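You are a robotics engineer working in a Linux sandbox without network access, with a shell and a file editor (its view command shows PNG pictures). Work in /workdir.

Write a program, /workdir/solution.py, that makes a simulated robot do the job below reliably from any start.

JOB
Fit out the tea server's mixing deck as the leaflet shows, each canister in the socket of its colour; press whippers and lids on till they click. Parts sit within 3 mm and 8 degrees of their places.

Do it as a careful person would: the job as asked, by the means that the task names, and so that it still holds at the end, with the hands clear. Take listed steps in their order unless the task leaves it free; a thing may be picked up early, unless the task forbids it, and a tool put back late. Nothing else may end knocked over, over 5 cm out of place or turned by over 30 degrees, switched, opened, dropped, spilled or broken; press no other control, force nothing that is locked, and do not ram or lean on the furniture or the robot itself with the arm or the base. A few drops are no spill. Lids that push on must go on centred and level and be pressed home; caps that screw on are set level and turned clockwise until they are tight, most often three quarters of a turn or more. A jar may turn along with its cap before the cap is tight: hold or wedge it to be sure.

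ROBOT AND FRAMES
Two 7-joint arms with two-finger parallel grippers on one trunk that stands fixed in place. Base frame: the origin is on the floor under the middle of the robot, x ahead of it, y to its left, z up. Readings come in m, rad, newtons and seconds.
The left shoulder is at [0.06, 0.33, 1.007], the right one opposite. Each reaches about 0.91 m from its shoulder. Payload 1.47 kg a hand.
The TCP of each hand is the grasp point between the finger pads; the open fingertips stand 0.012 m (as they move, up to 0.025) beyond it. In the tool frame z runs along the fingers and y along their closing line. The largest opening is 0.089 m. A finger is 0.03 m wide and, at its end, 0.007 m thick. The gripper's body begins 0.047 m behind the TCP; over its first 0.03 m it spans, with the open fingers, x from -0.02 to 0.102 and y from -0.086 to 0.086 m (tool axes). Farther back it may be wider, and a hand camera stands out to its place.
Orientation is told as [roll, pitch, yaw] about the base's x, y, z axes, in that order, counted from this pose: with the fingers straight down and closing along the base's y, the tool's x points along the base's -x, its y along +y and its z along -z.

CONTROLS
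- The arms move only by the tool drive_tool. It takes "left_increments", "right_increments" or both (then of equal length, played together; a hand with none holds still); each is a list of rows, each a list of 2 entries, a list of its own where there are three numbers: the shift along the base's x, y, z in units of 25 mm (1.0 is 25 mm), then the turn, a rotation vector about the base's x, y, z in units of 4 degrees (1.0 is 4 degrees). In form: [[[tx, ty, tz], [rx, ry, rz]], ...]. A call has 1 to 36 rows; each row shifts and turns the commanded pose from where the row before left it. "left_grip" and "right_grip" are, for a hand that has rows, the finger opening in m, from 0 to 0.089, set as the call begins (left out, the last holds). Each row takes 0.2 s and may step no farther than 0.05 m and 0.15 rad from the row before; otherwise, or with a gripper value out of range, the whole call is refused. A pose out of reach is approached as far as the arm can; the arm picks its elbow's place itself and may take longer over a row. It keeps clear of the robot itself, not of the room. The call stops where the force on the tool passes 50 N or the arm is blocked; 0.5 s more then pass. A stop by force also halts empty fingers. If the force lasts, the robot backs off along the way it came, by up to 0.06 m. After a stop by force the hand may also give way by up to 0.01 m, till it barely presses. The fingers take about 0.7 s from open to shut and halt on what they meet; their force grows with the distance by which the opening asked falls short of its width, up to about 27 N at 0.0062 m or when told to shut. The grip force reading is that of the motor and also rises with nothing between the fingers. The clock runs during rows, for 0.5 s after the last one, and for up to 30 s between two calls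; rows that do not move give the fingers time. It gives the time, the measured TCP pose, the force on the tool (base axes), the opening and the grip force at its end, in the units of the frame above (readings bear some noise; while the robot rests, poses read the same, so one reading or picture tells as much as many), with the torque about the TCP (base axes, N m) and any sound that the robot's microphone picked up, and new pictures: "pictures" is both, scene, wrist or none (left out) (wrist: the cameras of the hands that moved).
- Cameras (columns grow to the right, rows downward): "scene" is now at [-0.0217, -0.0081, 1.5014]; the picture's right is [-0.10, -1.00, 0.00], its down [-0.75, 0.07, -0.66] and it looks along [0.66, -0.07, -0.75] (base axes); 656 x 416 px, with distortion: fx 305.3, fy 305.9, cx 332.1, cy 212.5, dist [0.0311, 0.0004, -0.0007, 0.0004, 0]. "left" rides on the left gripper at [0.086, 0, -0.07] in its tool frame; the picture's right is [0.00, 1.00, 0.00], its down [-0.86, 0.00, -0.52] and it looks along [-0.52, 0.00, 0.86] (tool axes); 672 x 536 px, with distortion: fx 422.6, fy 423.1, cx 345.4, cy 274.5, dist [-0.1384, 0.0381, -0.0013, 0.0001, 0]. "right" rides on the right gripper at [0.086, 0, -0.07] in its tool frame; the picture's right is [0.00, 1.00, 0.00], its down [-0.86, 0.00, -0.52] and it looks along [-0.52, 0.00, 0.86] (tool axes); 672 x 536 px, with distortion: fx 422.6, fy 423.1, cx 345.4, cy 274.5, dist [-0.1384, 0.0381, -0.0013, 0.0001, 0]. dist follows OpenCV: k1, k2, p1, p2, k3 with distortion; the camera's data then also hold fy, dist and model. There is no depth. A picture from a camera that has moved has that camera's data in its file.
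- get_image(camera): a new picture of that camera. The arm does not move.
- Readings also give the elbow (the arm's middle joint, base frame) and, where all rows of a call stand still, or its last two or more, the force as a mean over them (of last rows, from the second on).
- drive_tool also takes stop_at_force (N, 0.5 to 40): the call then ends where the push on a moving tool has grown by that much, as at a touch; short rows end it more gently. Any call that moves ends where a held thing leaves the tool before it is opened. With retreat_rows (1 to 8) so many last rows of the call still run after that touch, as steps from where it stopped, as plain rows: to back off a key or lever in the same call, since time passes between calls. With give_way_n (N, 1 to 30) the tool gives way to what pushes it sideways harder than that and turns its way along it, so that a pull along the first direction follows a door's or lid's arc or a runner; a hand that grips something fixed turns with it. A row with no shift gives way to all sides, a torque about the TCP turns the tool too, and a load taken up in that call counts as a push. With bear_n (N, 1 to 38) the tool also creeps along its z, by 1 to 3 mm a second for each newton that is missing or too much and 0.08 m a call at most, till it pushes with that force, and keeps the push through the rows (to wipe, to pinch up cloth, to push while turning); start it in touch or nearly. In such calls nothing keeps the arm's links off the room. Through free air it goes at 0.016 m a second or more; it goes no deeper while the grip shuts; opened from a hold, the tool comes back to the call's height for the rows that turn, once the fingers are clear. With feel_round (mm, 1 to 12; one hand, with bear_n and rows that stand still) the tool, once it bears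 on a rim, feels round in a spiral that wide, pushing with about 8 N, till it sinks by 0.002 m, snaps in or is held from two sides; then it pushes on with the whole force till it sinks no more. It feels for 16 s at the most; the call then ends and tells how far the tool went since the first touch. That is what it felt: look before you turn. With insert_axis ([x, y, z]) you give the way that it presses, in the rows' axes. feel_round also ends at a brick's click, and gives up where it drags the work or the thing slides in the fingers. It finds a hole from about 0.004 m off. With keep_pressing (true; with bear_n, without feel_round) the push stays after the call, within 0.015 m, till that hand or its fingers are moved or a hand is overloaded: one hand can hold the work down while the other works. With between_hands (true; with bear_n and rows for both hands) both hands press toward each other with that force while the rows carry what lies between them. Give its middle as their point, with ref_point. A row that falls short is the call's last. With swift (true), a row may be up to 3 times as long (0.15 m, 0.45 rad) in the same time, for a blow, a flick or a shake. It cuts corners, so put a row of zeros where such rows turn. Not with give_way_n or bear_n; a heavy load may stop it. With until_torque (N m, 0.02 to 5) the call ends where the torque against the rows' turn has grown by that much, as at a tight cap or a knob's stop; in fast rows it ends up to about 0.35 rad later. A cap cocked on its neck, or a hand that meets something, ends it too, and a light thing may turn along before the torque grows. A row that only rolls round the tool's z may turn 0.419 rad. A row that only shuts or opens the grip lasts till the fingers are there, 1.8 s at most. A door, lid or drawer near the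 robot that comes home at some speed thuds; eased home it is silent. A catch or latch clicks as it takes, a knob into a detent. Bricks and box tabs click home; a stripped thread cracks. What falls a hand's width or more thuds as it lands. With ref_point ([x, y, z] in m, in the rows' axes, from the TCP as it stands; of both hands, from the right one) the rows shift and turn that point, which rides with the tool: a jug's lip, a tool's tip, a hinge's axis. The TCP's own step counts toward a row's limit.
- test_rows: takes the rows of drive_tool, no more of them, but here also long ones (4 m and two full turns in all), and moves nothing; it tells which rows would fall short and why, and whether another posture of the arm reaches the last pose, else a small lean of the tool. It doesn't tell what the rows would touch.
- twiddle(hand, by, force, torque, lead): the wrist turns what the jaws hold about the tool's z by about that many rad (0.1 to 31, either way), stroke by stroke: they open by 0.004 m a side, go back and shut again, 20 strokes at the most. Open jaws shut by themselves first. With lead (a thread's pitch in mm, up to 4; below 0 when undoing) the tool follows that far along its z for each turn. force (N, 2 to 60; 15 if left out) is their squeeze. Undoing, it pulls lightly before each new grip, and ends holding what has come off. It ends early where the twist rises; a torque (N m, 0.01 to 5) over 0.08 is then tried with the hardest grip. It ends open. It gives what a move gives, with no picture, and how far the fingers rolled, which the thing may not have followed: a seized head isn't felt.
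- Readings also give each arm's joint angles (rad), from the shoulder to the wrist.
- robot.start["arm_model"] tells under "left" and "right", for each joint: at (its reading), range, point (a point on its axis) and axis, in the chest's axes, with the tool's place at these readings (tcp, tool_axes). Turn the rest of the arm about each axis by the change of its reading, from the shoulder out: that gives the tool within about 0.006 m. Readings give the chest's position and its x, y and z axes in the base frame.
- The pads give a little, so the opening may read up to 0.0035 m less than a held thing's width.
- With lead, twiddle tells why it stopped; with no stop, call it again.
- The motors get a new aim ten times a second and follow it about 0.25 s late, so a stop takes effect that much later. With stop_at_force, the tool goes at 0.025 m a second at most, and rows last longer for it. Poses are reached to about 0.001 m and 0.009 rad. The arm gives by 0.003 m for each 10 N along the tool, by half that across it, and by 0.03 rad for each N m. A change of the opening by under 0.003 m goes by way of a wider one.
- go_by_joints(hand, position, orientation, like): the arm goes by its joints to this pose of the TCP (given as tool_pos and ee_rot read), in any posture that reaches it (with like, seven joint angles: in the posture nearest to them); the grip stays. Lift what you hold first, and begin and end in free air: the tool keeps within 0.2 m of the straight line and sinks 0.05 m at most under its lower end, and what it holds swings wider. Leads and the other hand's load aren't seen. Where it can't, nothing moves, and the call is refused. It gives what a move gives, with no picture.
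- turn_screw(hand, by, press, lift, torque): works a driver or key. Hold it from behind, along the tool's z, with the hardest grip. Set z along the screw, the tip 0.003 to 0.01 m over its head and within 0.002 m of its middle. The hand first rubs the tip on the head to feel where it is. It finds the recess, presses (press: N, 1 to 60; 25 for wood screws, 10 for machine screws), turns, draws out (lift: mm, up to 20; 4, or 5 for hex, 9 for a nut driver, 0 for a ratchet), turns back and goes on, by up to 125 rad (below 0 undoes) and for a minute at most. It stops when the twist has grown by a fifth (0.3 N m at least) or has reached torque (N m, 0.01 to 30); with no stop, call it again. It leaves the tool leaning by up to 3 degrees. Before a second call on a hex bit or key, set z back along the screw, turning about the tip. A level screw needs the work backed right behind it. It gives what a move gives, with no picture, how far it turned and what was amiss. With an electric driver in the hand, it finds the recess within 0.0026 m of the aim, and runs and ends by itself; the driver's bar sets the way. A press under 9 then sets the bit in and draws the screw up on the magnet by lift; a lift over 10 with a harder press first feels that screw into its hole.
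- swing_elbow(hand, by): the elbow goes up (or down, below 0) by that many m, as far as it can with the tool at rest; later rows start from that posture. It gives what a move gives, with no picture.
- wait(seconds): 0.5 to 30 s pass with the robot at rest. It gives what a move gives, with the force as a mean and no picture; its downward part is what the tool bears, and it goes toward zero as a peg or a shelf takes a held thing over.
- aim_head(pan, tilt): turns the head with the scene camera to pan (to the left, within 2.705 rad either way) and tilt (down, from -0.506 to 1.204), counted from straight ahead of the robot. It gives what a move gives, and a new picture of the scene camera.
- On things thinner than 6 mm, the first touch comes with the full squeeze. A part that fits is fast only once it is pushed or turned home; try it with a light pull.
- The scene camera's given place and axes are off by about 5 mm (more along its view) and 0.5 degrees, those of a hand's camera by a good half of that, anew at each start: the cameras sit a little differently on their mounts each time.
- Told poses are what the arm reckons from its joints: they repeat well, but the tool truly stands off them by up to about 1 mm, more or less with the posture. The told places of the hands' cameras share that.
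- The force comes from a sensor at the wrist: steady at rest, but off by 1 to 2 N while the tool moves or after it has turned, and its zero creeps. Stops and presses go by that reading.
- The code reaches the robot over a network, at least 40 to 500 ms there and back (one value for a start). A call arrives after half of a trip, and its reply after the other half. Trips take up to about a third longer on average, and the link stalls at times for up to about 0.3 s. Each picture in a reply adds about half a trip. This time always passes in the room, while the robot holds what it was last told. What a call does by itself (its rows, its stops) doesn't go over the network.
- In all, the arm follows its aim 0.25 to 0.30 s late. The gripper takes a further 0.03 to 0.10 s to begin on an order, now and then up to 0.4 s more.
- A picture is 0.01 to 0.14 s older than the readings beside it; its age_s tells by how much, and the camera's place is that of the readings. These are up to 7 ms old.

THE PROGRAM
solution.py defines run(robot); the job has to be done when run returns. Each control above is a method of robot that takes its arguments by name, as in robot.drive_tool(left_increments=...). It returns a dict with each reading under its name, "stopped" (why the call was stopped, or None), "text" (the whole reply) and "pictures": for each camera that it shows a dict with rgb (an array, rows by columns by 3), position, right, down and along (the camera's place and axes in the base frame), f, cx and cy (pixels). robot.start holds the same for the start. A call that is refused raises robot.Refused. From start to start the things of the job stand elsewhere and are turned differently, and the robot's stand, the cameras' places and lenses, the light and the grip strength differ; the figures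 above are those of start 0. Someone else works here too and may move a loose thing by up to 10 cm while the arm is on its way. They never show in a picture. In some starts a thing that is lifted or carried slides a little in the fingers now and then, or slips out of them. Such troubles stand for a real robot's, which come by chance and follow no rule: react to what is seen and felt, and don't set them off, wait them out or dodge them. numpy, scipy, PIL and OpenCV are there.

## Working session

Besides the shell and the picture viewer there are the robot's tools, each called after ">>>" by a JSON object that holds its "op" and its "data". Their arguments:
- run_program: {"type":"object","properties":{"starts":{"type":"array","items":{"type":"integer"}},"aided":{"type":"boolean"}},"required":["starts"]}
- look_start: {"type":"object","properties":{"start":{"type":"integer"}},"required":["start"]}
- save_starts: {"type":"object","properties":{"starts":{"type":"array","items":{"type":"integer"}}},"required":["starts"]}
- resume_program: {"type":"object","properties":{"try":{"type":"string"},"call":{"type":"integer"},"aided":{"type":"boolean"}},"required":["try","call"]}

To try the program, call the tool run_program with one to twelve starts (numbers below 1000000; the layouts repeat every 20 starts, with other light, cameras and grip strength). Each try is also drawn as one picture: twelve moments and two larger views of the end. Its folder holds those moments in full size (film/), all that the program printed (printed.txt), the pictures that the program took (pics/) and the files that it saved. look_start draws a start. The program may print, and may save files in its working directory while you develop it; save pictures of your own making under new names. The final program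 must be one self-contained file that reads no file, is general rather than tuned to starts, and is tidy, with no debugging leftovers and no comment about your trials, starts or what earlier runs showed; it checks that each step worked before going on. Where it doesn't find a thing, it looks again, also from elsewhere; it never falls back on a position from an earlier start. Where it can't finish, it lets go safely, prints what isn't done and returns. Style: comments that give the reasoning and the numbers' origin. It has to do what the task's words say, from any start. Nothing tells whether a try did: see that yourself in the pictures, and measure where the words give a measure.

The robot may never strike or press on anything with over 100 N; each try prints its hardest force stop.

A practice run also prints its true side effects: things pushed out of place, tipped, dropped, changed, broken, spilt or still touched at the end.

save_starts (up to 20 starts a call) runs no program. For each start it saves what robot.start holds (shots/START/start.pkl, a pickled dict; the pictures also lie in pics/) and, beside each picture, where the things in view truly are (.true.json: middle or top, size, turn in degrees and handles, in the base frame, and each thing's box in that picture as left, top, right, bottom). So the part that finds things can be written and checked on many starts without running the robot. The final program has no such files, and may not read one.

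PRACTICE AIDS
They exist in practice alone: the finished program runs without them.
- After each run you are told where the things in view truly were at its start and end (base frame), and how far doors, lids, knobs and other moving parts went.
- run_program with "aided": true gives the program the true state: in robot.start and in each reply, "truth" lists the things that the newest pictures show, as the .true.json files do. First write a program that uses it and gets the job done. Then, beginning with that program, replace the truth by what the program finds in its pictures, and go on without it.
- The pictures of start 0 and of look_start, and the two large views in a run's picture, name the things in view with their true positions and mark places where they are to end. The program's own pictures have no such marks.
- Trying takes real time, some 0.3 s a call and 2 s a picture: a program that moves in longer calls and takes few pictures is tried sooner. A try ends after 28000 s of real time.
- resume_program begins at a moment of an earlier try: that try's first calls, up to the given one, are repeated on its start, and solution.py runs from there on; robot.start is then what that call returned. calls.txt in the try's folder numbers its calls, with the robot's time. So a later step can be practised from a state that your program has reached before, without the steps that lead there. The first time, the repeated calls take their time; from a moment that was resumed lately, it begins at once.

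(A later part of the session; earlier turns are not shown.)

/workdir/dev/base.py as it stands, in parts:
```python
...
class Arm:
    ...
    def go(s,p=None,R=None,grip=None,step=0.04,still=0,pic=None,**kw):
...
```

```bash
cd /workdir/runs/003_start0; ls . pics; cat calls.txt | cut -c1-200 | head -20; python3 -c "
from PIL import Image
import glob
fs=sorted(glob.glob('pics/*right.png'))
print(fs)
for f in fs:
    im=Image.open(f).rotate(180); im=im.resize((im.width*2,im.height*2),Image.BICUBIC); im.save('/workdir/pics/e_'+f.split('/')[-1])
"
```

```text
.:
calls.txt
film
film.png
pics
printed.txt
solution.py

pics:
000_left.json
000_left.png
000_right.json
000_right.png
000_scene.json
000_scene.png
002_right.json
002_right.png
002_scene.json
002_scene.png
003_right.json
003_right.png
004_right.json
004_right.png
005_right.json
005_right.png
006_right.json
006_right.png
008_right.json
008_right.png
009_right.json
009_right.png
010_right.json
010_right.png
012_right.json
012_right.png
013_right.json
013_right.png
014_right.json
014_right.png
017_left.json
017_left.png
018_left.json
018_left.png
019_left.json
019_left.png
1 1.2 s drive_tool
2 2.5 s drive_tool
3 4.2 s drive_tool
4 5.5 s drive_tool
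5 6.6 s drive_tool
6 8.2 s drive_tool
7 10.1 s drive_tool
8 11.3 s drive_tool
9 14.1 s drive_tool
10 15.6 s drive_tool
11 17.6 s drive_tool
12 18.7 s drive_tool
13 21.9 s drive_tool
14 24.0 s drive_tool
15 25.0 s drive_tool
16 26.5 s drive_tool
['pics/000_right.png', 'pics/002_right.png', 'pics/003_right.png', 'pics/004_right.png', 'pics/005_right.png', 'pics/006_right.png', 'pics/008_right.png', 'pics/009_right.png', 'pics/010_right.png', 'pics/012_right.png', 'pics/013_right.png', 'pics/014_right.png']
```

View /workdir/pics/e_003_right.png

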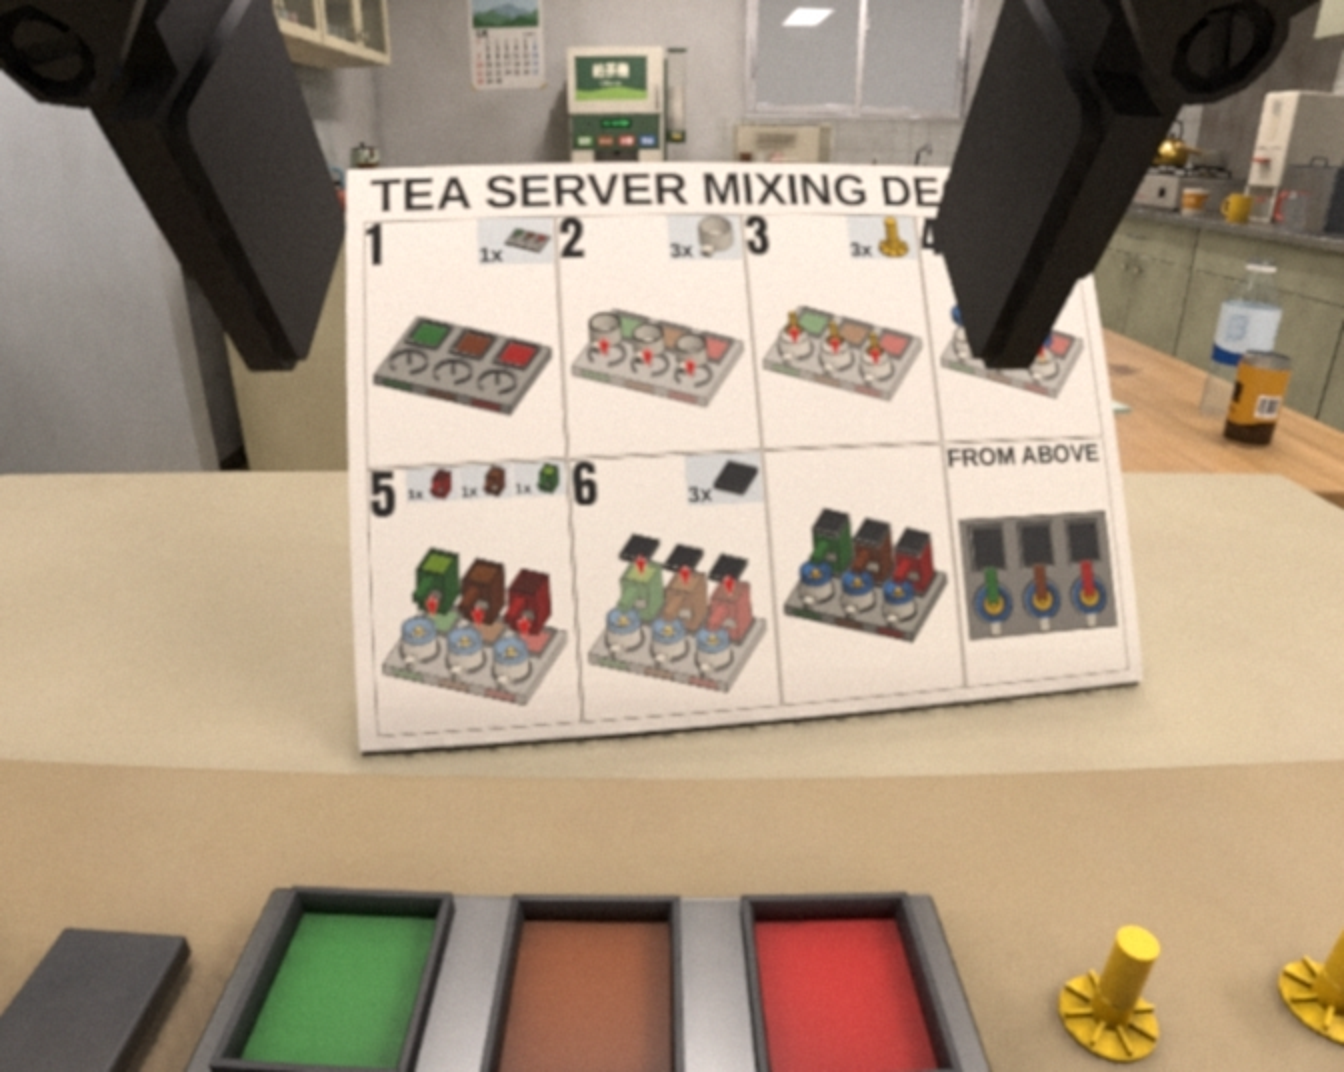

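View /workdir/pics/e_004_right.png

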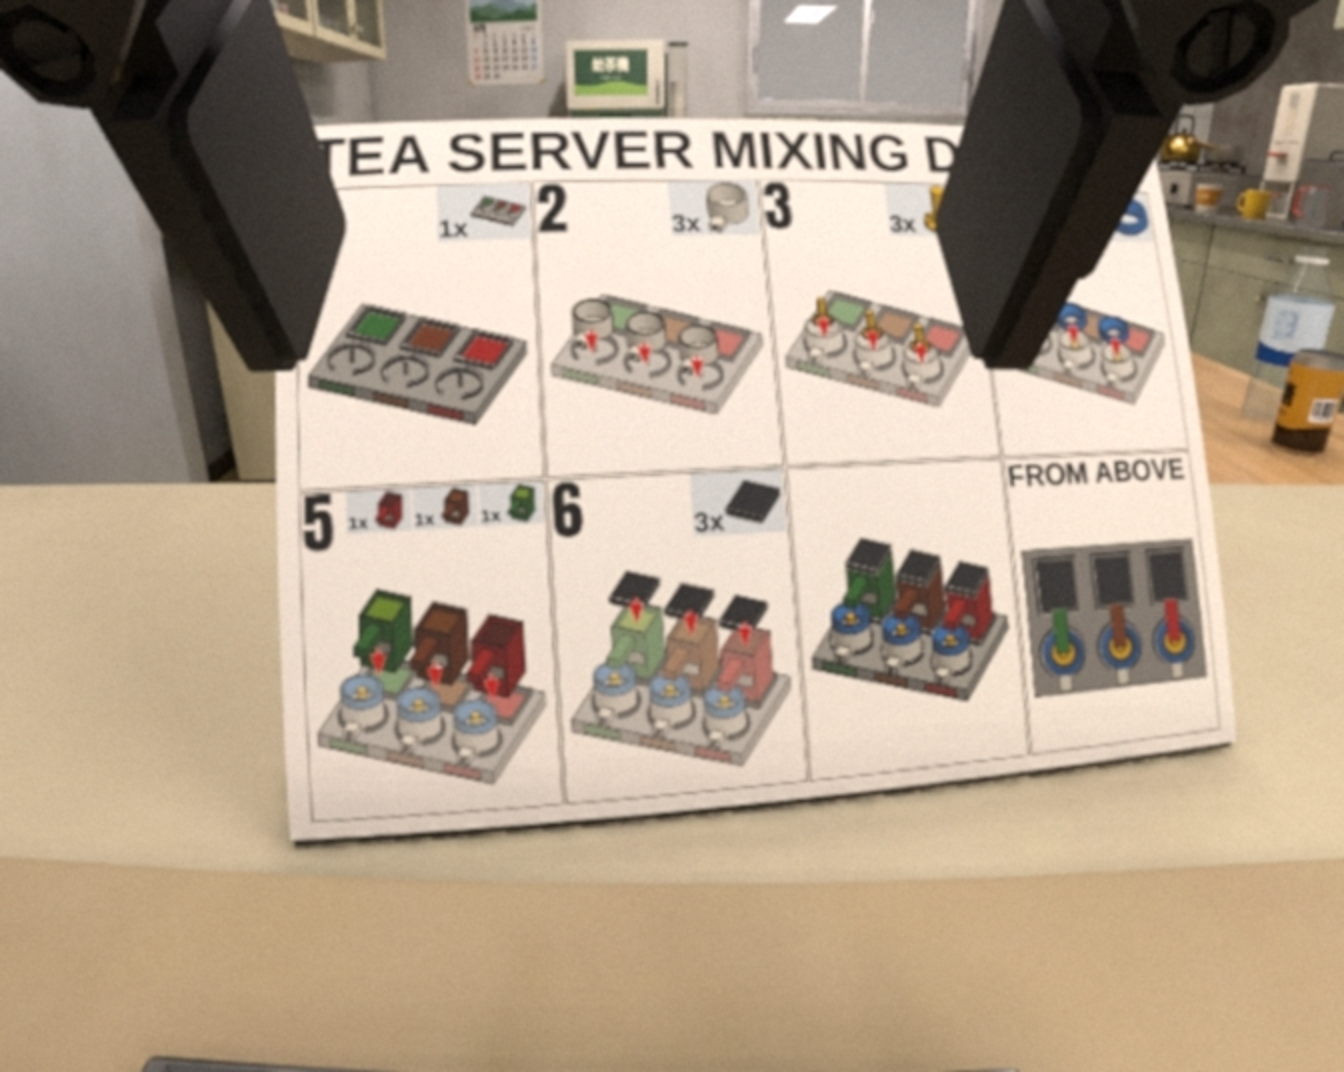

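View /workdir/pics/e_008_right.png

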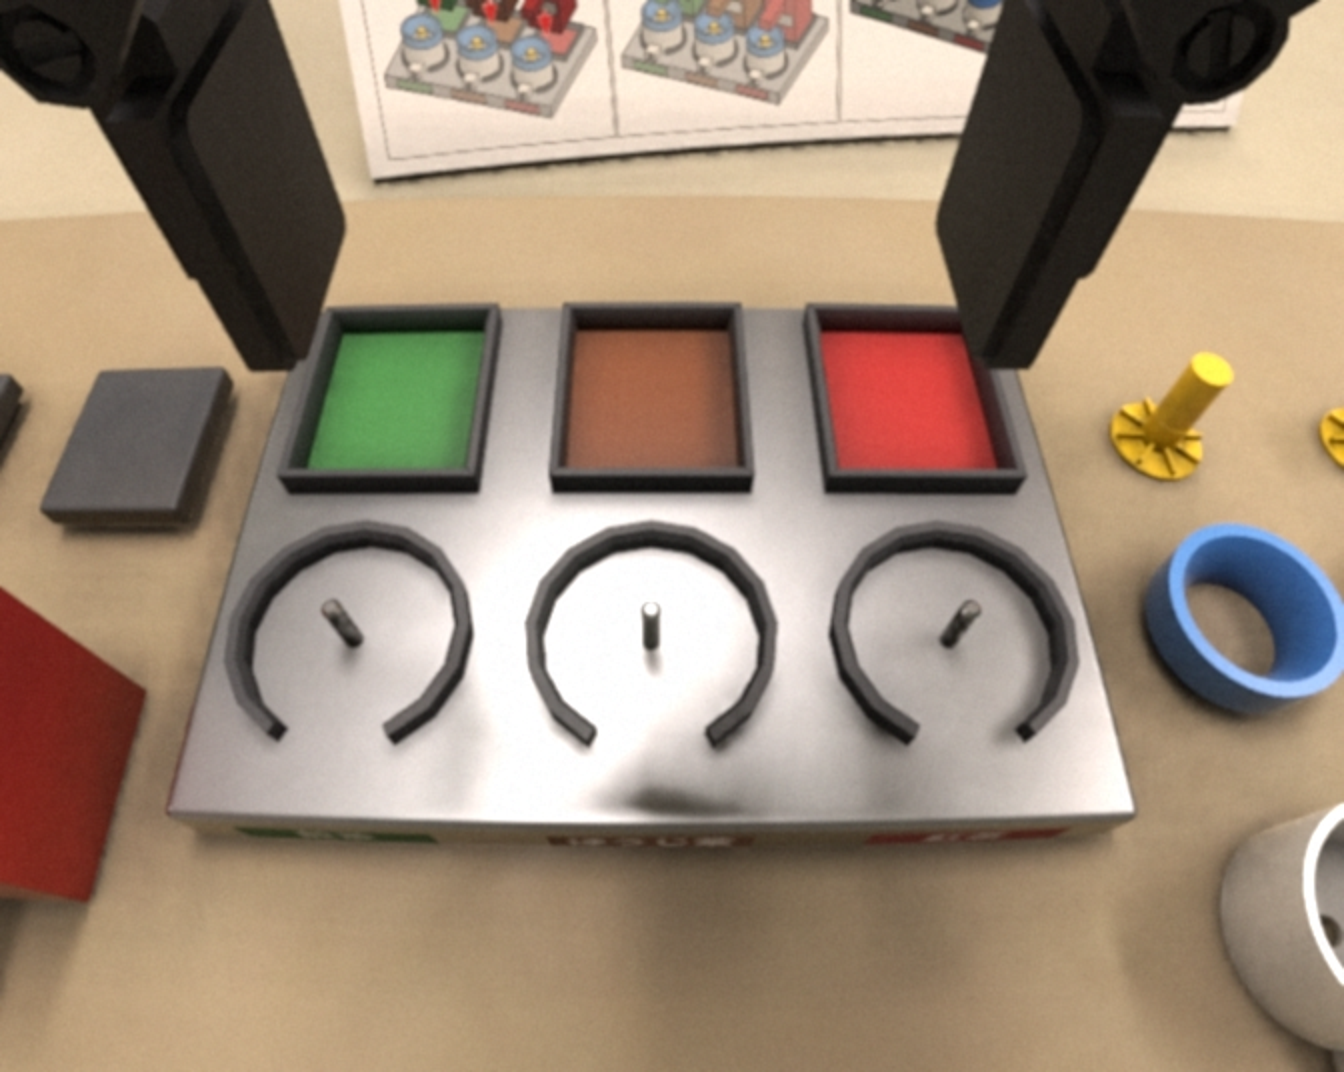

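View /workdir/pics/e_012_right.png

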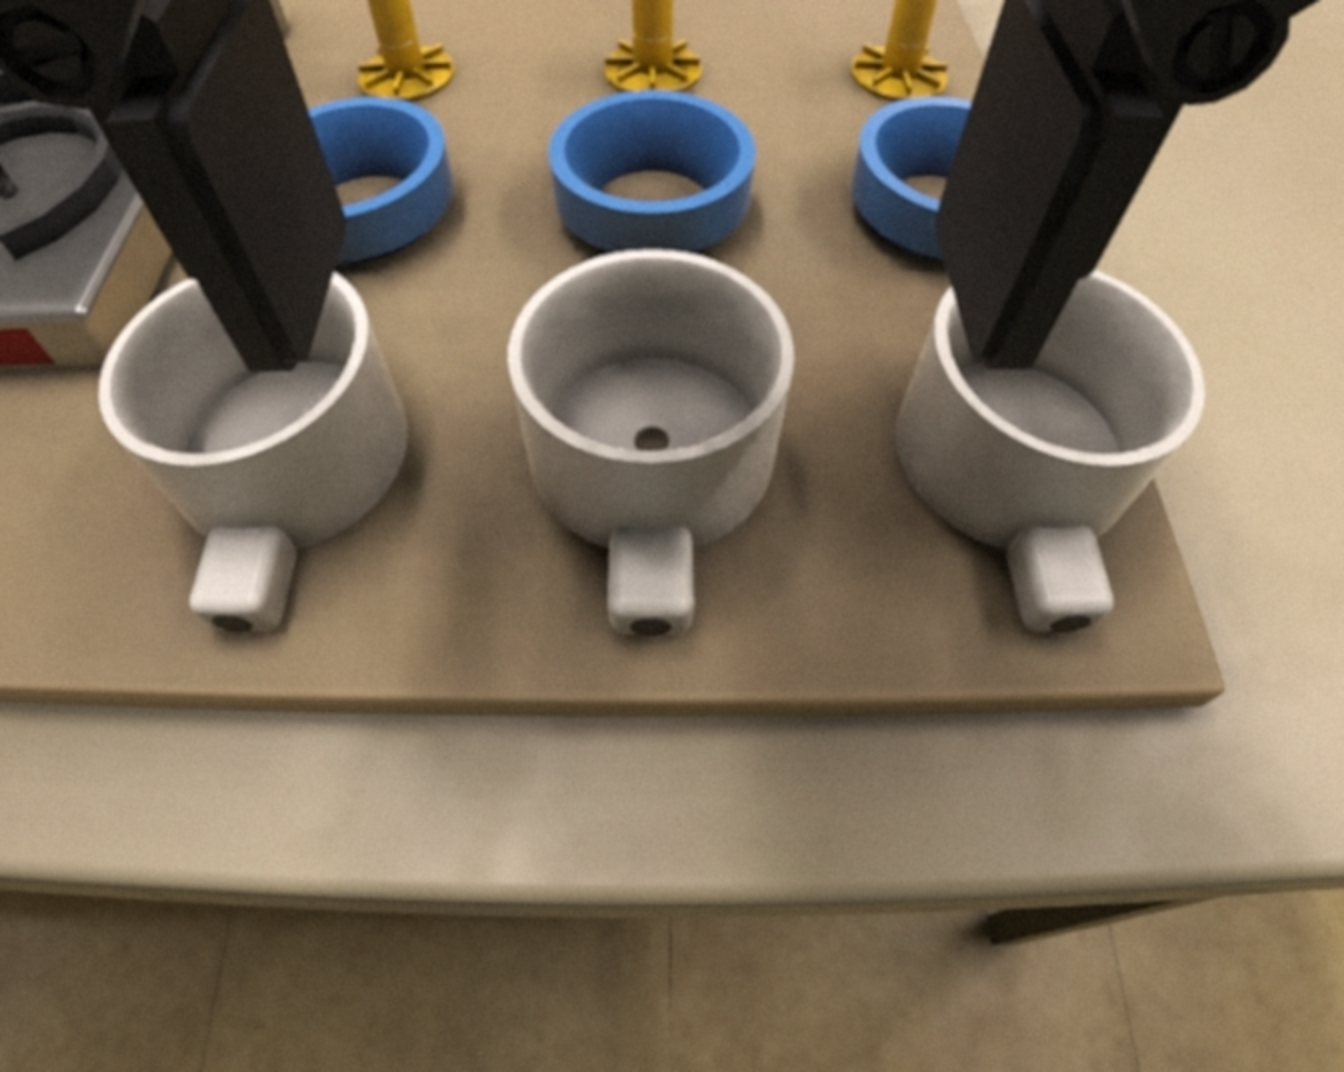

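View /workdir/pics/e_013_right.png

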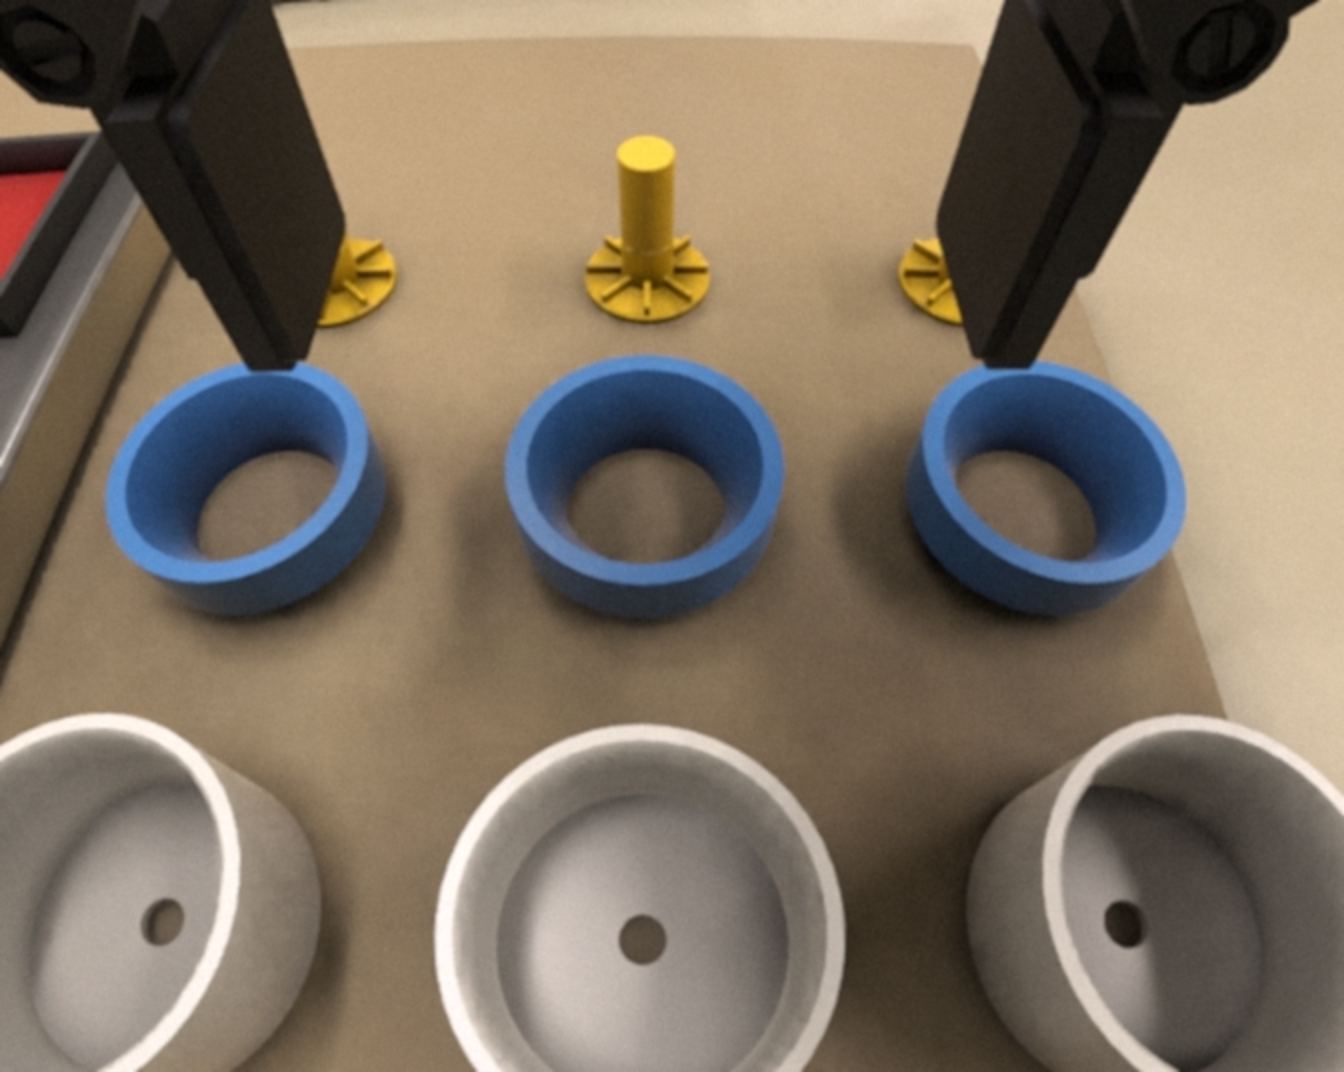

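```bash
cd /workdir/runs/003_start0; python3 -c "
from PIL import Image
W=Image.new('RGB',(672*3,536))
for i,f in enumerate(['017','018','019']):
    W.paste(Image.open(f'pics/{f}_left.png').rotate(180),(672*i,0))
W.save('/workdir/pics/a.png')
"
```

```text
(no output)
```

View /workdir/pics/a.png

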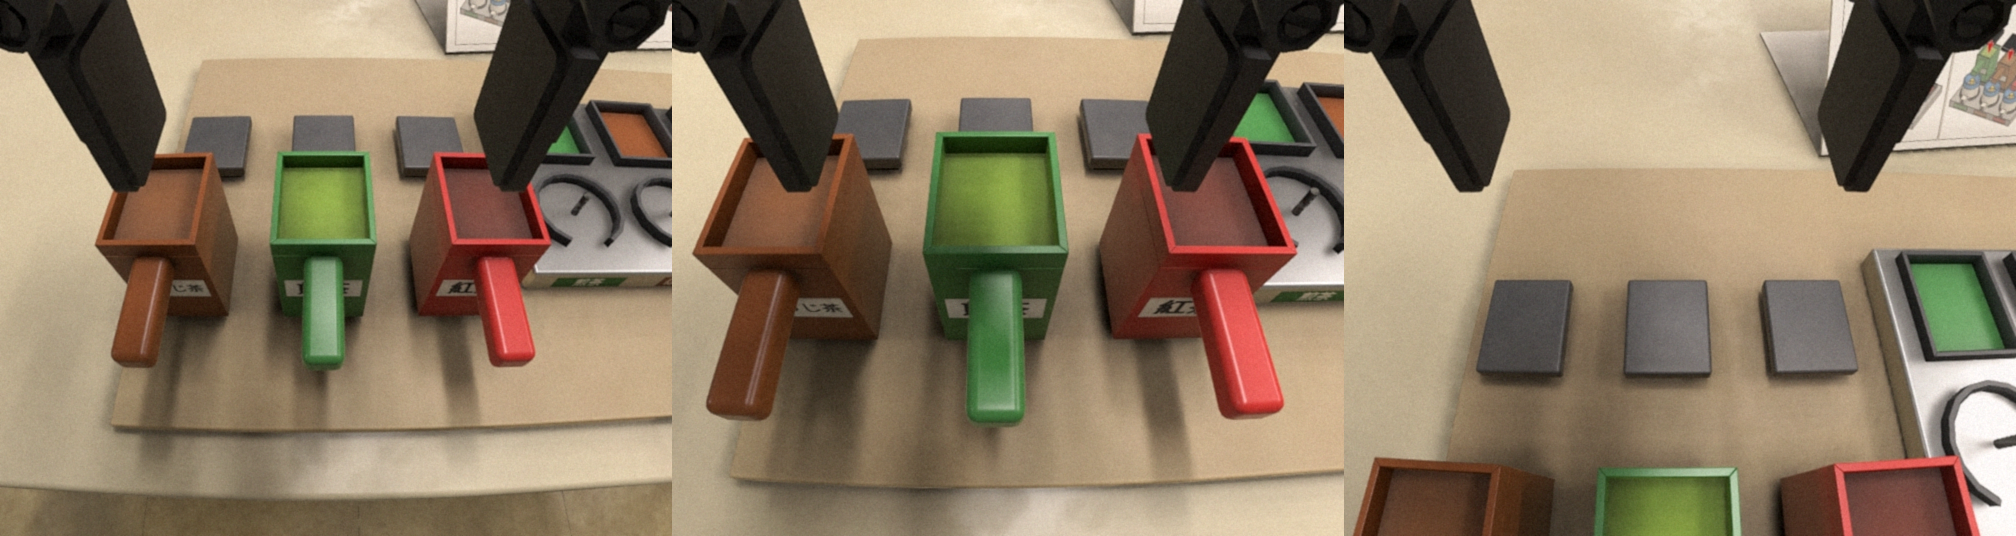

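```bash
cd /workdir; cat > dev/kin.py <<'E'
import numpy as np, pickle
from scipy.spatial.transform import Rotation as Rot
from scipy.optimize import least_squares
DOWN = np.diag([-1.0, 1.0, -1.0])
def rpy(r=0,p=0,y=0): return Rot.from_euler('xyz',[r,p,y],degrees=True).as_matrix()@DOWN
st=pickle.load(open('/workdir/shots/0/start.pkl','rb'))
M=st['arm_model']; C=np.array([0,0,1.007])
def fk(side,q):
    m=M[side]; R=np.eye(3); t=np.zeros(3); pts=[]
    for a,p,d in zip(np.array(m['axis']),np.array(m['point']),np.array(q)-m['at']):
        pts.append(R@p+t+C)
        r=Rot.from_rotvec(a/np.linalg.norm(a)*d).as_matrix()
        t=R@(p-r@p)+t; R=R@r
    return R@np.array(m['tcp'])+t+C, R@np.array(m['tool_axes']).T, pts
def ik(side,p,R,q0=None):
    m=M[side]; q0=np.array(m['at'] if q0 is None else q0); rg=np.array(m['range'])
    def f(q):
        a,b,_=fk(side,q)
        return np.r_[(a-p)*10,Rot.from_matrix(b@R.T).as_rotvec()*3,(q-q0)*0.002]
    s=least_squares(f,q0,bounds=(rg[:,0],rg[:,1]))
    a,b,_=fk(side,s.x)
    return s.x,np.linalg.norm(a-p)
def margin(side,p,R):
    """spare reach, m: wrist centre lies 0.247 behind the TCP and 0.076 off the tool axis"""
    S=np.array([0.06,0.33 if side=='left' else -0.33,1.007])
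    w=np.array(p)-R[:,2]*0.247-S
    ax=w@R[:,2]; rad=np.linalg.norm(w-ax*R[:,2])
    return 0.649-np.hypot(ax,rad-0.076)
if __name__=='__main__':
    for side in ('left','right'):
        P=np.array(M[side]['point']); print(side,np.linalg.norm(P[3]-P[1]),np.linalg.norm(P[4]-P[3]),np.linalg.norm(P[6]-P[5]),np.linalg.norm(M[side]['tcp']-P[6]))
    for dy in (-0.072,-0.004):
      print('deck y',dy)
      for name,side,p in [('bowl green','right',[0.66,dy+.075,0.81]),('bowl green','left',[0.66,dy+.075,0.81]),('bowl mid','right',[0.66,dy,0.81]),
        ('can green','left',[0.74,dy+.075,0.85]),('can brown','left',[0.74,dy,0.85]),('can red','left',[0.74,dy-.075,0.85]),
        ('can brown','right',[0.74,dy,0.85]),('can red','right',[0.74,dy-.075,0.85]),('pick red','right',[0.625,dy+.168,0.82]),('pick lid','right',[0.73,dy+.168,0.78]),('pick lid','left',[0.73,dy+.168,0.78])]:
        print('  ',name,side,' '.join(f"{pt}:{margin(side,p,rpy(0,-pt,0))*1e3:.0f}({ik(side,np.array(p),rpy(0,-pt,0))[1]*1e3:.0f})" for pt in (0,10,20,30,40,50)))
E
python3 dev/kin.py
```

```text
left 0.297646064983228 0.3511957431404885 0.12326418782436367 0.1498006675552549
right 0.297701142087161 0.3511663708272761 0.12322966363664228 0.1498001668890926
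deck y -0.072
   bowl green right 0:37(0) 10:74(0) 20:108(0) 30:137(0) 40:159(0) 50:175(0)
   bowl green left 0:40(0) 10:77(0) 20:111(0) 30:140(0) 40:163(0) 50:178(0)
   bowl mid right 0:70(0) 10:109(0) 20:145(0) 30:175(0) 40:198(0) 50:214(0)
   can green left 0:-35(21) 10:4(0) 20:40(2) 30:72(0) 40:97(0) 50:116(0)
   can brown left 0:-71(42) 10:-33(20) 20:1(0) 30:31(0) 40:56(0) 50:74(0)
   can red left 0:-111(67) 10:-76(47) 20:-43(28) 30:-14(10) 40:9(0) 50:27(0)
   can brown right 0:-8(5) 10:32(0) 20:70(0) 30:103(0) 40:129(0) 50:148(0)
   can red right 0:14(0) 10:56(0) 20:96(0) 30:130(0) 40:157(0) 50:175(0)
   pick red right 0:15(0) 10:49(0) 20:80(0) 30:106(0) 40:127(0) 50:143(0)
   pick lid right 0:-69(42) 10:-34(22) 20:-2(2) 30:24(0) 40:45(0) 50:60(0)
   pick lid left 0:15(1) 10:55(0) 20:90(0) 30:120(0) 40:142(0) 50:156(0)
deck y -0.004
   bowl green right 0:1(0) 10:37(0) 20:69(0) 30:96(0) 40:118(0) 50:133(0)
   bowl green left 0:69(0) 10:109(0) 20:144(0) 30:175(0) 40:198(0) 50:213(0)
   bowl mid right 0:40(0) 10:78(0) 20:112(0) 30:141(0) 40:163(0) 50:179(0)
   can green left 0:-9(17) 10:32(0) 20:69(0) 30:102(0) 40:129(0) 50:147(0)
   can brown left 0:-39(23) 10:0(0) 20:36(5) 30:68(0) 40:94(0) 50:112(0)
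   can red left 0:-74(44) 10:-37(23) 20:-3(2) 30:27(0) 40:52(0) 50:70(0)
   can brown right 0:-35(21) 10:4(0) 20:40(0) 30:72(0) 40:98(0) 50:116(0)
   can red right 0:-6(4) 10:35(0) 20:73(0) 30:106(0) 40:132(0) 50:151(0)
   pick red right 0:-28(17) 10:4(0) 20:33(0) 30:58(0) 40:78(0) 50:93(0)
   pick lid right 0:-108(67) 10:-74(48) 20:-44(30) 30:-18(13) 40:2(0) 50:16(0)
   pick lid left 0:34(0) 10:75(0) 20:112(0) 30:142(0) 40:164(0) 50:177(0)
```

```bash
cd /workdir; cat dev/base.py > solution.py; cat >> solution.py <<'E'
def run(robot):
    print([t for t in robot.start['truth']][:2])
    L=Arm(robot,'left'); R=Arm(robot,'right')
    L.go([0.40,0.40,1.05],rpy())
    R.go([0.55,-0.03,0.80],rpy())
    for g in (0.089,0.07,0.055,0.04,0.025,0.012,0.0):
        R.go([0.55,-0.03,0.779],grip=g,still=3,pic='wrist')
        r=R.go([0.55,-0.03,0.755],step=0.001,stop_at_force=3)
        print('GAP',g,R.gap,R.mp,R.F)
        if g==0.089: print(r['text'])
        R.go([0.55,-0.03,0.785])
    R.go([0.55,-0.03,0.9],grip=0.089)
    # views of the deck for its geometry
    R.go([0.64,-0.03,0.85],rpy(0,0,0),pic='wrist')
    R.go([0.72,-0.03,0.87],rpy(0,-10,0),pic='wrist')
    R.go([0.70,-0.03,0.90],rpy(0,15,0),pic='wrist')
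    R.go([0.62,-0.03,0.84],rpy(0,-35,0),pic='wrist')
    R.go([0.66,-0.105,0.83],rpy(0,-25,0),pic='wrist')
    R.go([0.66,-0.10,0.86],rpy(0,-10,50),pic='wrist')
    R.go([0.66,-0.14,0.86],rpy(0,-10,85),pic='wrist')
    R.go([0.66,-0.10,0.86],rpy(0,0,-25),pic='wrist')
    R.go([0.5,-0.2,1.0],rpy())
E
```

```text
(no output)
```

>>> {"op": "run_program", "data": {"starts": [0], "aided": true}}

```text
start 0: the program ran to its end; ended at 57 s after 33 calls; force stops 0; side effects: none; picture: runs/004_start0/film.png
truly, at the start (base frame, m): mixing deck middle [0.695, -0.03, 0.77], turned -90.0 degrees; mixing bowl middle [0.574, -0.202, 0.767], turned -90.0 degrees; blue funnel middle [0.667, -0.202, 0.76], turned -90.0 degrees; green canister middle [0.594, 0.22, 0.791], turned -90.0 degrees; mixing bowl middle [0.574, -0.284, 0.767], turned -90.0 degrees; blue funnel middle [0.667, -0.284, 0.76], turned -90.0 degrees; brown canister middle [0.594, 0.302, 0.791], turned -90.0 degrees; mixing bowl middle [0.574, -0.366, 0.767], turned -90.0 degrees; blue funnel middle [0.667, -0.366, 0.76], turned -90.0 degrees; red canister middle [0.594, 0.138, 0.791], turned -90.0 degrees; yellow whipper middle [0.738, -0.202, 0.769], turned -90.0 degrees; canister lid middle [0.73, 0.138, 0.758], turned -90.0 degrees; yellow whipper middle [0.738, -0.284, 0.769], turned -90.0 degrees; canister lid middle [0.73, 0.22, 0.758], turned -90.0 degrees; yellow whipper middle [0.738, -0.366, 0.769], turned -90.0 degrees; canister lid middle [0.73, 0.302, 0.758], turned -90.0 degrees
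truly, at the end (base frame, m): mixing deck middle [0.695, -0.03, 0.77], turned -90.0 degrees; mixing bowl middle [0.574, -0.202, 0.767], turned -90.0 degrees; blue funnel middle [0.667, -0.202, 0.76], turned -90.0 degrees; green canister middle [0.594, 0.22, 0.791], turned -90.0 degrees; mixing bowl middle [0.574, -0.284, 0.767], turned -90.0 degrees; blue funnel middle [0.667, -0.284, 0.76], turned -90.0 degrees; brown canister middle [0.594, 0.302, 0.791], turned -90.0 degrees; mixing bowl middle [0.574, -0.366, 0.767], turned -90.0 degrees; blue funnel middle [0.667, -0.366, 0.76], turned -90.0 degrees; red canister middle [0.594, 0.138, 0.791], turned -90.0 degrees; yellow whipper middle [0.738, -0.202, 0.769], turned -90.0 degrees; canister lid middle [0.73, 0.138, 0.758], turned -90.0 degrees; yellow whipper middle [0.738, -0.284, 0.769], turned -90.0 degrees; canister lid middle [0.73, 0.22, 0.758], turned -90.0 degrees; yellow whipper middle [0.738, -0.366, 0.769], turned -90.0 degrees; canister lid middle [0.73, 0.302, 0.758], turned -90.0 degrees
   0.779] err mm [-0.2 -0.3  0.1] rot [0. 0. 0.] F [0.  0.  0.2] gap 0.0122 stop None snd None
right t 32.4 aim [ 0.55  -0.03   0.755] err mm [-0.2 -0.3 19.9] rot [0. 0. 0.] F [-0.1  0.   0.1] gap 0.0122 stop stopped in row 6 (right hand): the force on the tool changed by as much as was asked; the commanded pose now lies on the row's line, as far along as the tool got snd None
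GAP 0.012 0.0122 [ 0.5498 -0.0303  0.7749] [-0.1  0.   0.1]
right t 33.2 aim [ 0.55  -0.03   0.785] err mm [-0.2 -0.5 -0.2] rot [0. 0. 0.] F [ 0.1  0.  -0.5] gap 0.0122 stop None snd None
right t 34.6 aim [ 0.55  -0.03   0.779] err mm [ 0.1 -0.2 -0.4] rot [0. 0. 0.] F [ 0.  -0.2  0.1] gap 0.0 stop None snd None
right t 36.9 aim [ 0.55  -0.03   0.755] err mm [ 0.   0.1 19. ] rot [0. 0. 0.] F [0.  0.2 0.4] gap 0.0 stop stopped in row 8 (right hand): the force on the tool changed by as much as was asked; the commanded pose now lies on the row's line, as far along as the tool got snd None
GAP 0.0 0.0 [ 0.55   -0.0299  0.774 ] [0.  0.2 0.4]
right t 37.7 aim [ 0.55  -0.03   0.785] err mm [-0.1 -0.1 -0.1] rot [0. 0. 0.] F [0.3 0.1 0.2] gap 0.0 stop None snd None
right t 39.0 aim [ 0.55 -0.03  0.9 ] err mm [-0.2 -0.1  0.3] rot [ 0.17 -0.11  0.  ] F [0.  0.3 0. ] gap 0.089 stop None snd None
right t 40.2 aim [ 0.64 -0.03  0.85] err mm [-0.3 -0.1 -0.1] rot [ 0.11  0.11 -0.11] F [0.1 0.6 0.2] gap 0.089 stop None snd None
right t 41.5 aim [ 0.72 -0.03  0.87] err mm [-0.3 -0.3 -0.4] rot [0.11 0.26 0.13] F [-0.2  0.5 -0.7] gap 0.089 stop None snd None
right t 42.7 aim [ 0.7  -0.03  0.9 ] err mm [ 11.2  -0.7 -19.8] rot [  0.15 -15.69   0.21] F [ 0.  -0.1 -0.4] gap 0.089 stop None snd None
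right t 45.2 aim [ 0.62 -0.03  0.84] err mm [ 10.5  -1.4 -18.9] rot [ -0.03 -15.48   0.32] F [0.2 1.2 0.2] gap 0.089 stop None snd None
right t 47.3 aim [ 0.66  -0.105  0.83 ] err mm [  9.5   0.3 -19.9] rot [ -0.28 -15.68   0.18] F [0.2 0.8 0. ] gap 0.089 stop None snd None
right t 49.5 aim [ 0.66 -0.1   0.86] err mm [ 10.1  -0.1 -18. ] rot [ 11.92 -10.09   0.27] F [-0.2 -0.1  0.6] gap 0.089 stop None snd None
right t 51.2 aim [ 0.66 -0.14  0.86] err mm [ 10.5  37.3 -18.4] rot [ 14.68  -5.93 -33.03] F [-0.2  0.1  0.6] gap 0.089 stop None snd None
right t 54.9 aim [ 0.66 -0.1   0.86] err mm [ 10.2  37.  -19.7] rot [-15.64  -9.36 -31.58] F [ 0.6  1.3 -0.3] gap 0.089 stop None snd None
right t 56.7 aim [ 0.5 -0.2  1. ] err mm [ 10.1  36.8 -19.3] rot [-10.09 -15.26 -31.58] F [0.3 0.5 0.2] gap 0.089 stop None snd None
```

```bash
cd /workdir; cat runs/004_start0/printed.txt | grep -v "^left_\|^chest" | cut -c1-260 | head -70; ls runs/004_start0/pics
```

```text
[{'name': 'mixing deck', 'centre': [0.695, -0.03, 0.77], 'size': [0.24, 0.17, 0.04], 'yaw': -90.0, 'tilt': 0, 'foot_top_z': [0.75, 0.79]}, {'name': 'mixing bowl', 'centre': [0.574, -0.202, 0.767], 'size': [0.054, 0.072, 0.034], 'yaw': -90.0, 'tilt': 0, 'foot_t
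left t 1.2 aim [0.4  0.4  1.05] err mm [-0.3 -0.4  0.2] rot [-0.23  0.11 -0.11] F [ 0.   0.2 -0.3] gap 0.089 stop None snd None
right t 3.2 aim [ 0.55 -0.03  0.8 ] err mm [ 0.2  0.2 -0.3] rot [-0.11  0.17 -0.11] F [ 0.1  0.1 -0.1] gap 0.089 stop None snd None
right t 4.6 aim [ 0.55  -0.03   0.779] err mm [ 0.5  0.3 -0.3] rot [-0.11  0.11 -0.11] F [0.  0.  0.2] gap 0.089 stop None snd None
right t 9.2 aim [ 0.55  -0.03   0.755] err mm [0.6 0.1 7.3] rot [ 0.    0.11 -0.11] F [0.  0.  0.3] gap 0.089 stop stopped in row 20 (right hand): the force on the tool changed by as much as was asked; the commanded pose now lies on the row's line, as far alon
GAP 0.089 0.089 [ 0.5506 -0.0299  0.7623] [0.  0.  0.3]
time_s: 9.2
right_tool_pos: [0.5506, -0.0299, 0.7623]
right_ee_rot: [0.0, 0.002, -0.002]
right_wrist_force: [0.0, 0.0, 0.3]
right_ft_torque: [0.0, 0.02, -0.01]
right_finger_gap: 0.089
right_grip_force: 0.1
right_joint angles: [0.539, 0.627, 0.012, 1.789, -0.01, 0.728, -2.585]
right_elbow: [0.244, -0.2203, 1.2139]
right joints allow a turn about the tool's z of: [6.283, -1.047]
head pan, tilt: [-0.099, 0.846]
stopped in row 20 (right hand): the force on the tool changed by as much as was asked; the commanded pose now lies on the row's line, as far along as the tool got
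right t 10.0 aim [ 0.55  -0.03   0.785] err mm [-0.1  0.  -0.8] rot [-0.   -0.11  0.  ] F [ 0.   0.2 -0.1] gap 0.089 stop None snd None
right t 11.4 aim [ 0.55  -0.03   0.779] err mm [ 0.   0.2 -0.5] rot [-0.   -0.11  0.  ] F [ 0.2 -0.1  0.1] gap 0.0701 stop None snd None
right t 14.4 aim [ 0.55  -0.03   0.755] err mm [ 0.1  0.5 13.3] rot [-0.   -0.11  0.  ] F [0.3 0.1 0.3] gap 0.0701 stop stopped in row 12 (right hand): the force on the tool changed by as much as was asked; the commanded pose now lies on the row's line, as far
GAP 0.07 0.0701 [ 0.5501 -0.0295  0.7683] [0.3 0.1 0.3]
right t 15.4 aim [ 0.55  -0.03   0.785] err mm [-0.4  0.  -0.4] rot [0.   0.11 0.  ] F [-0.2  0.  -0.3] gap 0.0701 stop None snd None
right t 16.8 aim [ 0.55  -0.03   0.779] err mm [-0.5 -0.7  0.4] rot [0. 0. 0.] F [ 0.1 -0.2  0. ] gap 0.0547 stop None snd None
right t 19.5 aim [ 0.55  -0.03   0.755] err mm [ 0.2 -0.4 16.8] rot [0. 0. 0.] F [0.1 0.1 0.3] gap 0.0547 stop stopped in row 10 (right hand): the force on the tool changed by as much as was asked; the commanded pose now lies on the row's line, as far along as
GAP 0.055 0.0547 [ 0.5502 -0.0304  0.7718] [0.1 0.1 0.3]
right t 20.3 aim [ 0.55  -0.03   0.785] err mm [-0.5  0.  -0.3] rot [0. 0. 0.] F [ 0.1 -0.1 -0.2] gap 0.0547 stop None snd None
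right t 21.8 aim [ 0.55  -0.03   0.779] err mm [-0.5  0.3 -0.1] rot [0. 0. 0.] F [-0.1  0.   0.2] gap 0.04 stop None snd None
right t 24.0 aim [ 0.55  -0.03   0.755] err mm [ 0.1  0.6 18.9] rot [0. 0. 0.] F [0.1 0.1 0.2] gap 0.04 stop stopped in row 8 (right hand): the force on the tool changed by as much as was asked; the commanded pose now lies on the row's line, as far along as th
GAP 0.04 0.04 [ 0.5501 -0.0294  0.7739] [0.1 0.1 0.2]
right t 24.8 aim [ 0.55  -0.03   0.785] err mm [-0.8 -0.5  0. ] rot [0. 0. 0.] F [ 0.2 -0.3 -0.2] gap 0.04 stop None snd None
right t 26.2 aim [ 0.55  -0.03   0.779] err mm [-0.7 -0.6 -0.1] rot [0. 0. 0.] F [ 0.1  0.  -0.2] gap 0.025 stop None snd None
right t 28.3 aim [ 0.55  -0.03   0.755] err mm [-0.3 -0.3 19.8] rot [0. 0. 0.] F [-0.1  0.1  0.2] gap 0.025 stop stopped in row 7 (right hand): the force on the tool changed by as much as was asked; the commanded pose now lies on the row's line, as far along a
GAP 0.025 0.025 [ 0.5497 -0.0303  0.7748] [-0.1  0.1  0.2]
right t 29.1 aim [ 0.55  -0.03   0.785] err mm [-0.8 -0.6 -0.1] rot [0. 0. 0.] F [-0.2  0.  -0.1] gap 0.025 stop None snd None
right t 30.5 aim [ 0.55  -0.03   0.779] err mm [-0.2 -0.3  0.1] rot [0. 0. 0.] F [0.  0.  0.2] gap 0.0122 stop None snd None
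right t 32.4 aim [ 0.55  -0.03   0.755] err mm [-0.2 -0.3 19.9] rot [0. 0. 0.] F [-0.1  0.   0.1] gap 0.0122 stop stopped in row 6 (right hand): the force on the tool changed by as much as was asked; the commanded pose now lies on the row's line, as far along 
GAP 0.012 0.0122 [ 0.5498 -0.0303  0.7749] [-0.1  0.   0.1]
right t 33.2 aim [ 0.55  -0.03   0.785] err mm [-0.2 -0.5 -0.2] rot [0. 0. 0.] F [ 0.1  0.  -0.5] gap 0.0122 stop None snd None
right t 34.6 aim [ 0.55  -0.03   0.779] err mm [ 0.1 -0.2 -0.4] rot [0. 0. 0.] F [ 0.  -0.2  0.1] gap 0.0 stop None snd None
right t 36.9 aim [ 0.55  -0.03   0.755] err mm [ 0.   0.1 19. ] rot [0. 0. 0.] F [0.  0.2 0.4] gap 0.0 stop stopped in row 8 (right hand): the force on the tool changed by as much as was asked; the commanded pose now lies on the row's line, as far along as the
GAP 0.0 0.0 [ 0.55   -0.0299  0.774 ] [0.  0.2 0.4]
right t 37.7 aim [ 0.55  -0.03   0.785] err mm [-0.1 -0.1 -0.1] rot [0. 0. 0.] F [0.3 0.1 0.2] gap 0.0 stop None snd None
right t 39.0 aim [ 0.55 -0.03  0.9 ] err mm [-0.2 -0.1  0.3] rot [ 0.17 -0.11  0.  ] F [0.  0.3 0. ] gap 0.089 stop None snd None
right t 40.2 aim [ 0.64 -0.03  0.85] err mm [-0.3 -0.1 -0.1] rot [ 0.11  0.11 -0.11] F [0.1 0.6 0.2] gap 0.089 stop None snd None
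right t 41.5 aim [ 0.72 -0.03  0.87] err mm [-0.3 -0.3 -0.4] rot [0.11 0.26 0.13] F [-0.2  0.5 -0.7] gap 0.089 stop None snd None
right t 42.7 aim [ 0.7  -0.03  0.9 ] err mm [ 11.2  -0.7 -19.8] rot [  0.15 -15.69   0.21] F [ 0.  -0.1 -0.4] gap 0.089 stop None snd None
right t 45.2 aim [ 0.62 -0.03  0.84] err mm [ 10.5  -1.4 -18.9] rot [ -0.03 -15.48   0.32] F [0.2 1.2 0.2] gap 0.089 stop None snd None
right t 47.3 aim [ 0.66  -0.105  0.83 ] err mm [  9.5   0.3 -19.9] rot [ -0.28 -15.68   0.18] F [0.2 0.8 0. ] gap 0.089 stop None snd None
right t 49.5 aim [ 0.66 -0.1   0.86] err mm [ 10.1  -0.1 -18. ] rot [ 11.92 -10.09   0.27] F [-0.2 -0.1  0.6] gap 0.089 stop None snd None
right t 51.2 aim [ 0.66 -0.14  0.86] err mm [ 10.5  37.3 -18.4] rot [ 14.68  -5.93 -33.03] F [-0.2  0.1  0.6] gap 0.089 stop None snd None
right t 54.9 aim [ 0.66 -0.1   0.86] err mm [ 10.2  37.  -19.7] rot [-15.64  -9.36 -31.58] F [ 0.6  1.3 -0.3] gap 0.089 stop None snd None
right t 56.7 aim [ 0.5 -0.2  1. ] err mm [ 10.1  36.8 -19.3] rot [-10.09 -15.26 -31.58] F [0.3 0.5 0.2] gap 0.089 stop None snd None
000_left.json
000_left.png
000_right.json
000_right.png
000_scene.json
000_scene.png
003_right.json
003_right.png
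007_right.json
007_right.png
011_right.json
011_right.png
015_right.json
015_right.png
019_right.json
019_right.png
022_right.json
022_right.png
026_right.json
026_right.png
031_right.json
031_right.png
032_right.json
032_right.png
033_right.json
033_right.png
035_right.json
035_right.png
036_right.json
036_right.png
037_right.json
037_right.png
039_right.json
039_right.png
040_right.json
040_right.png
```

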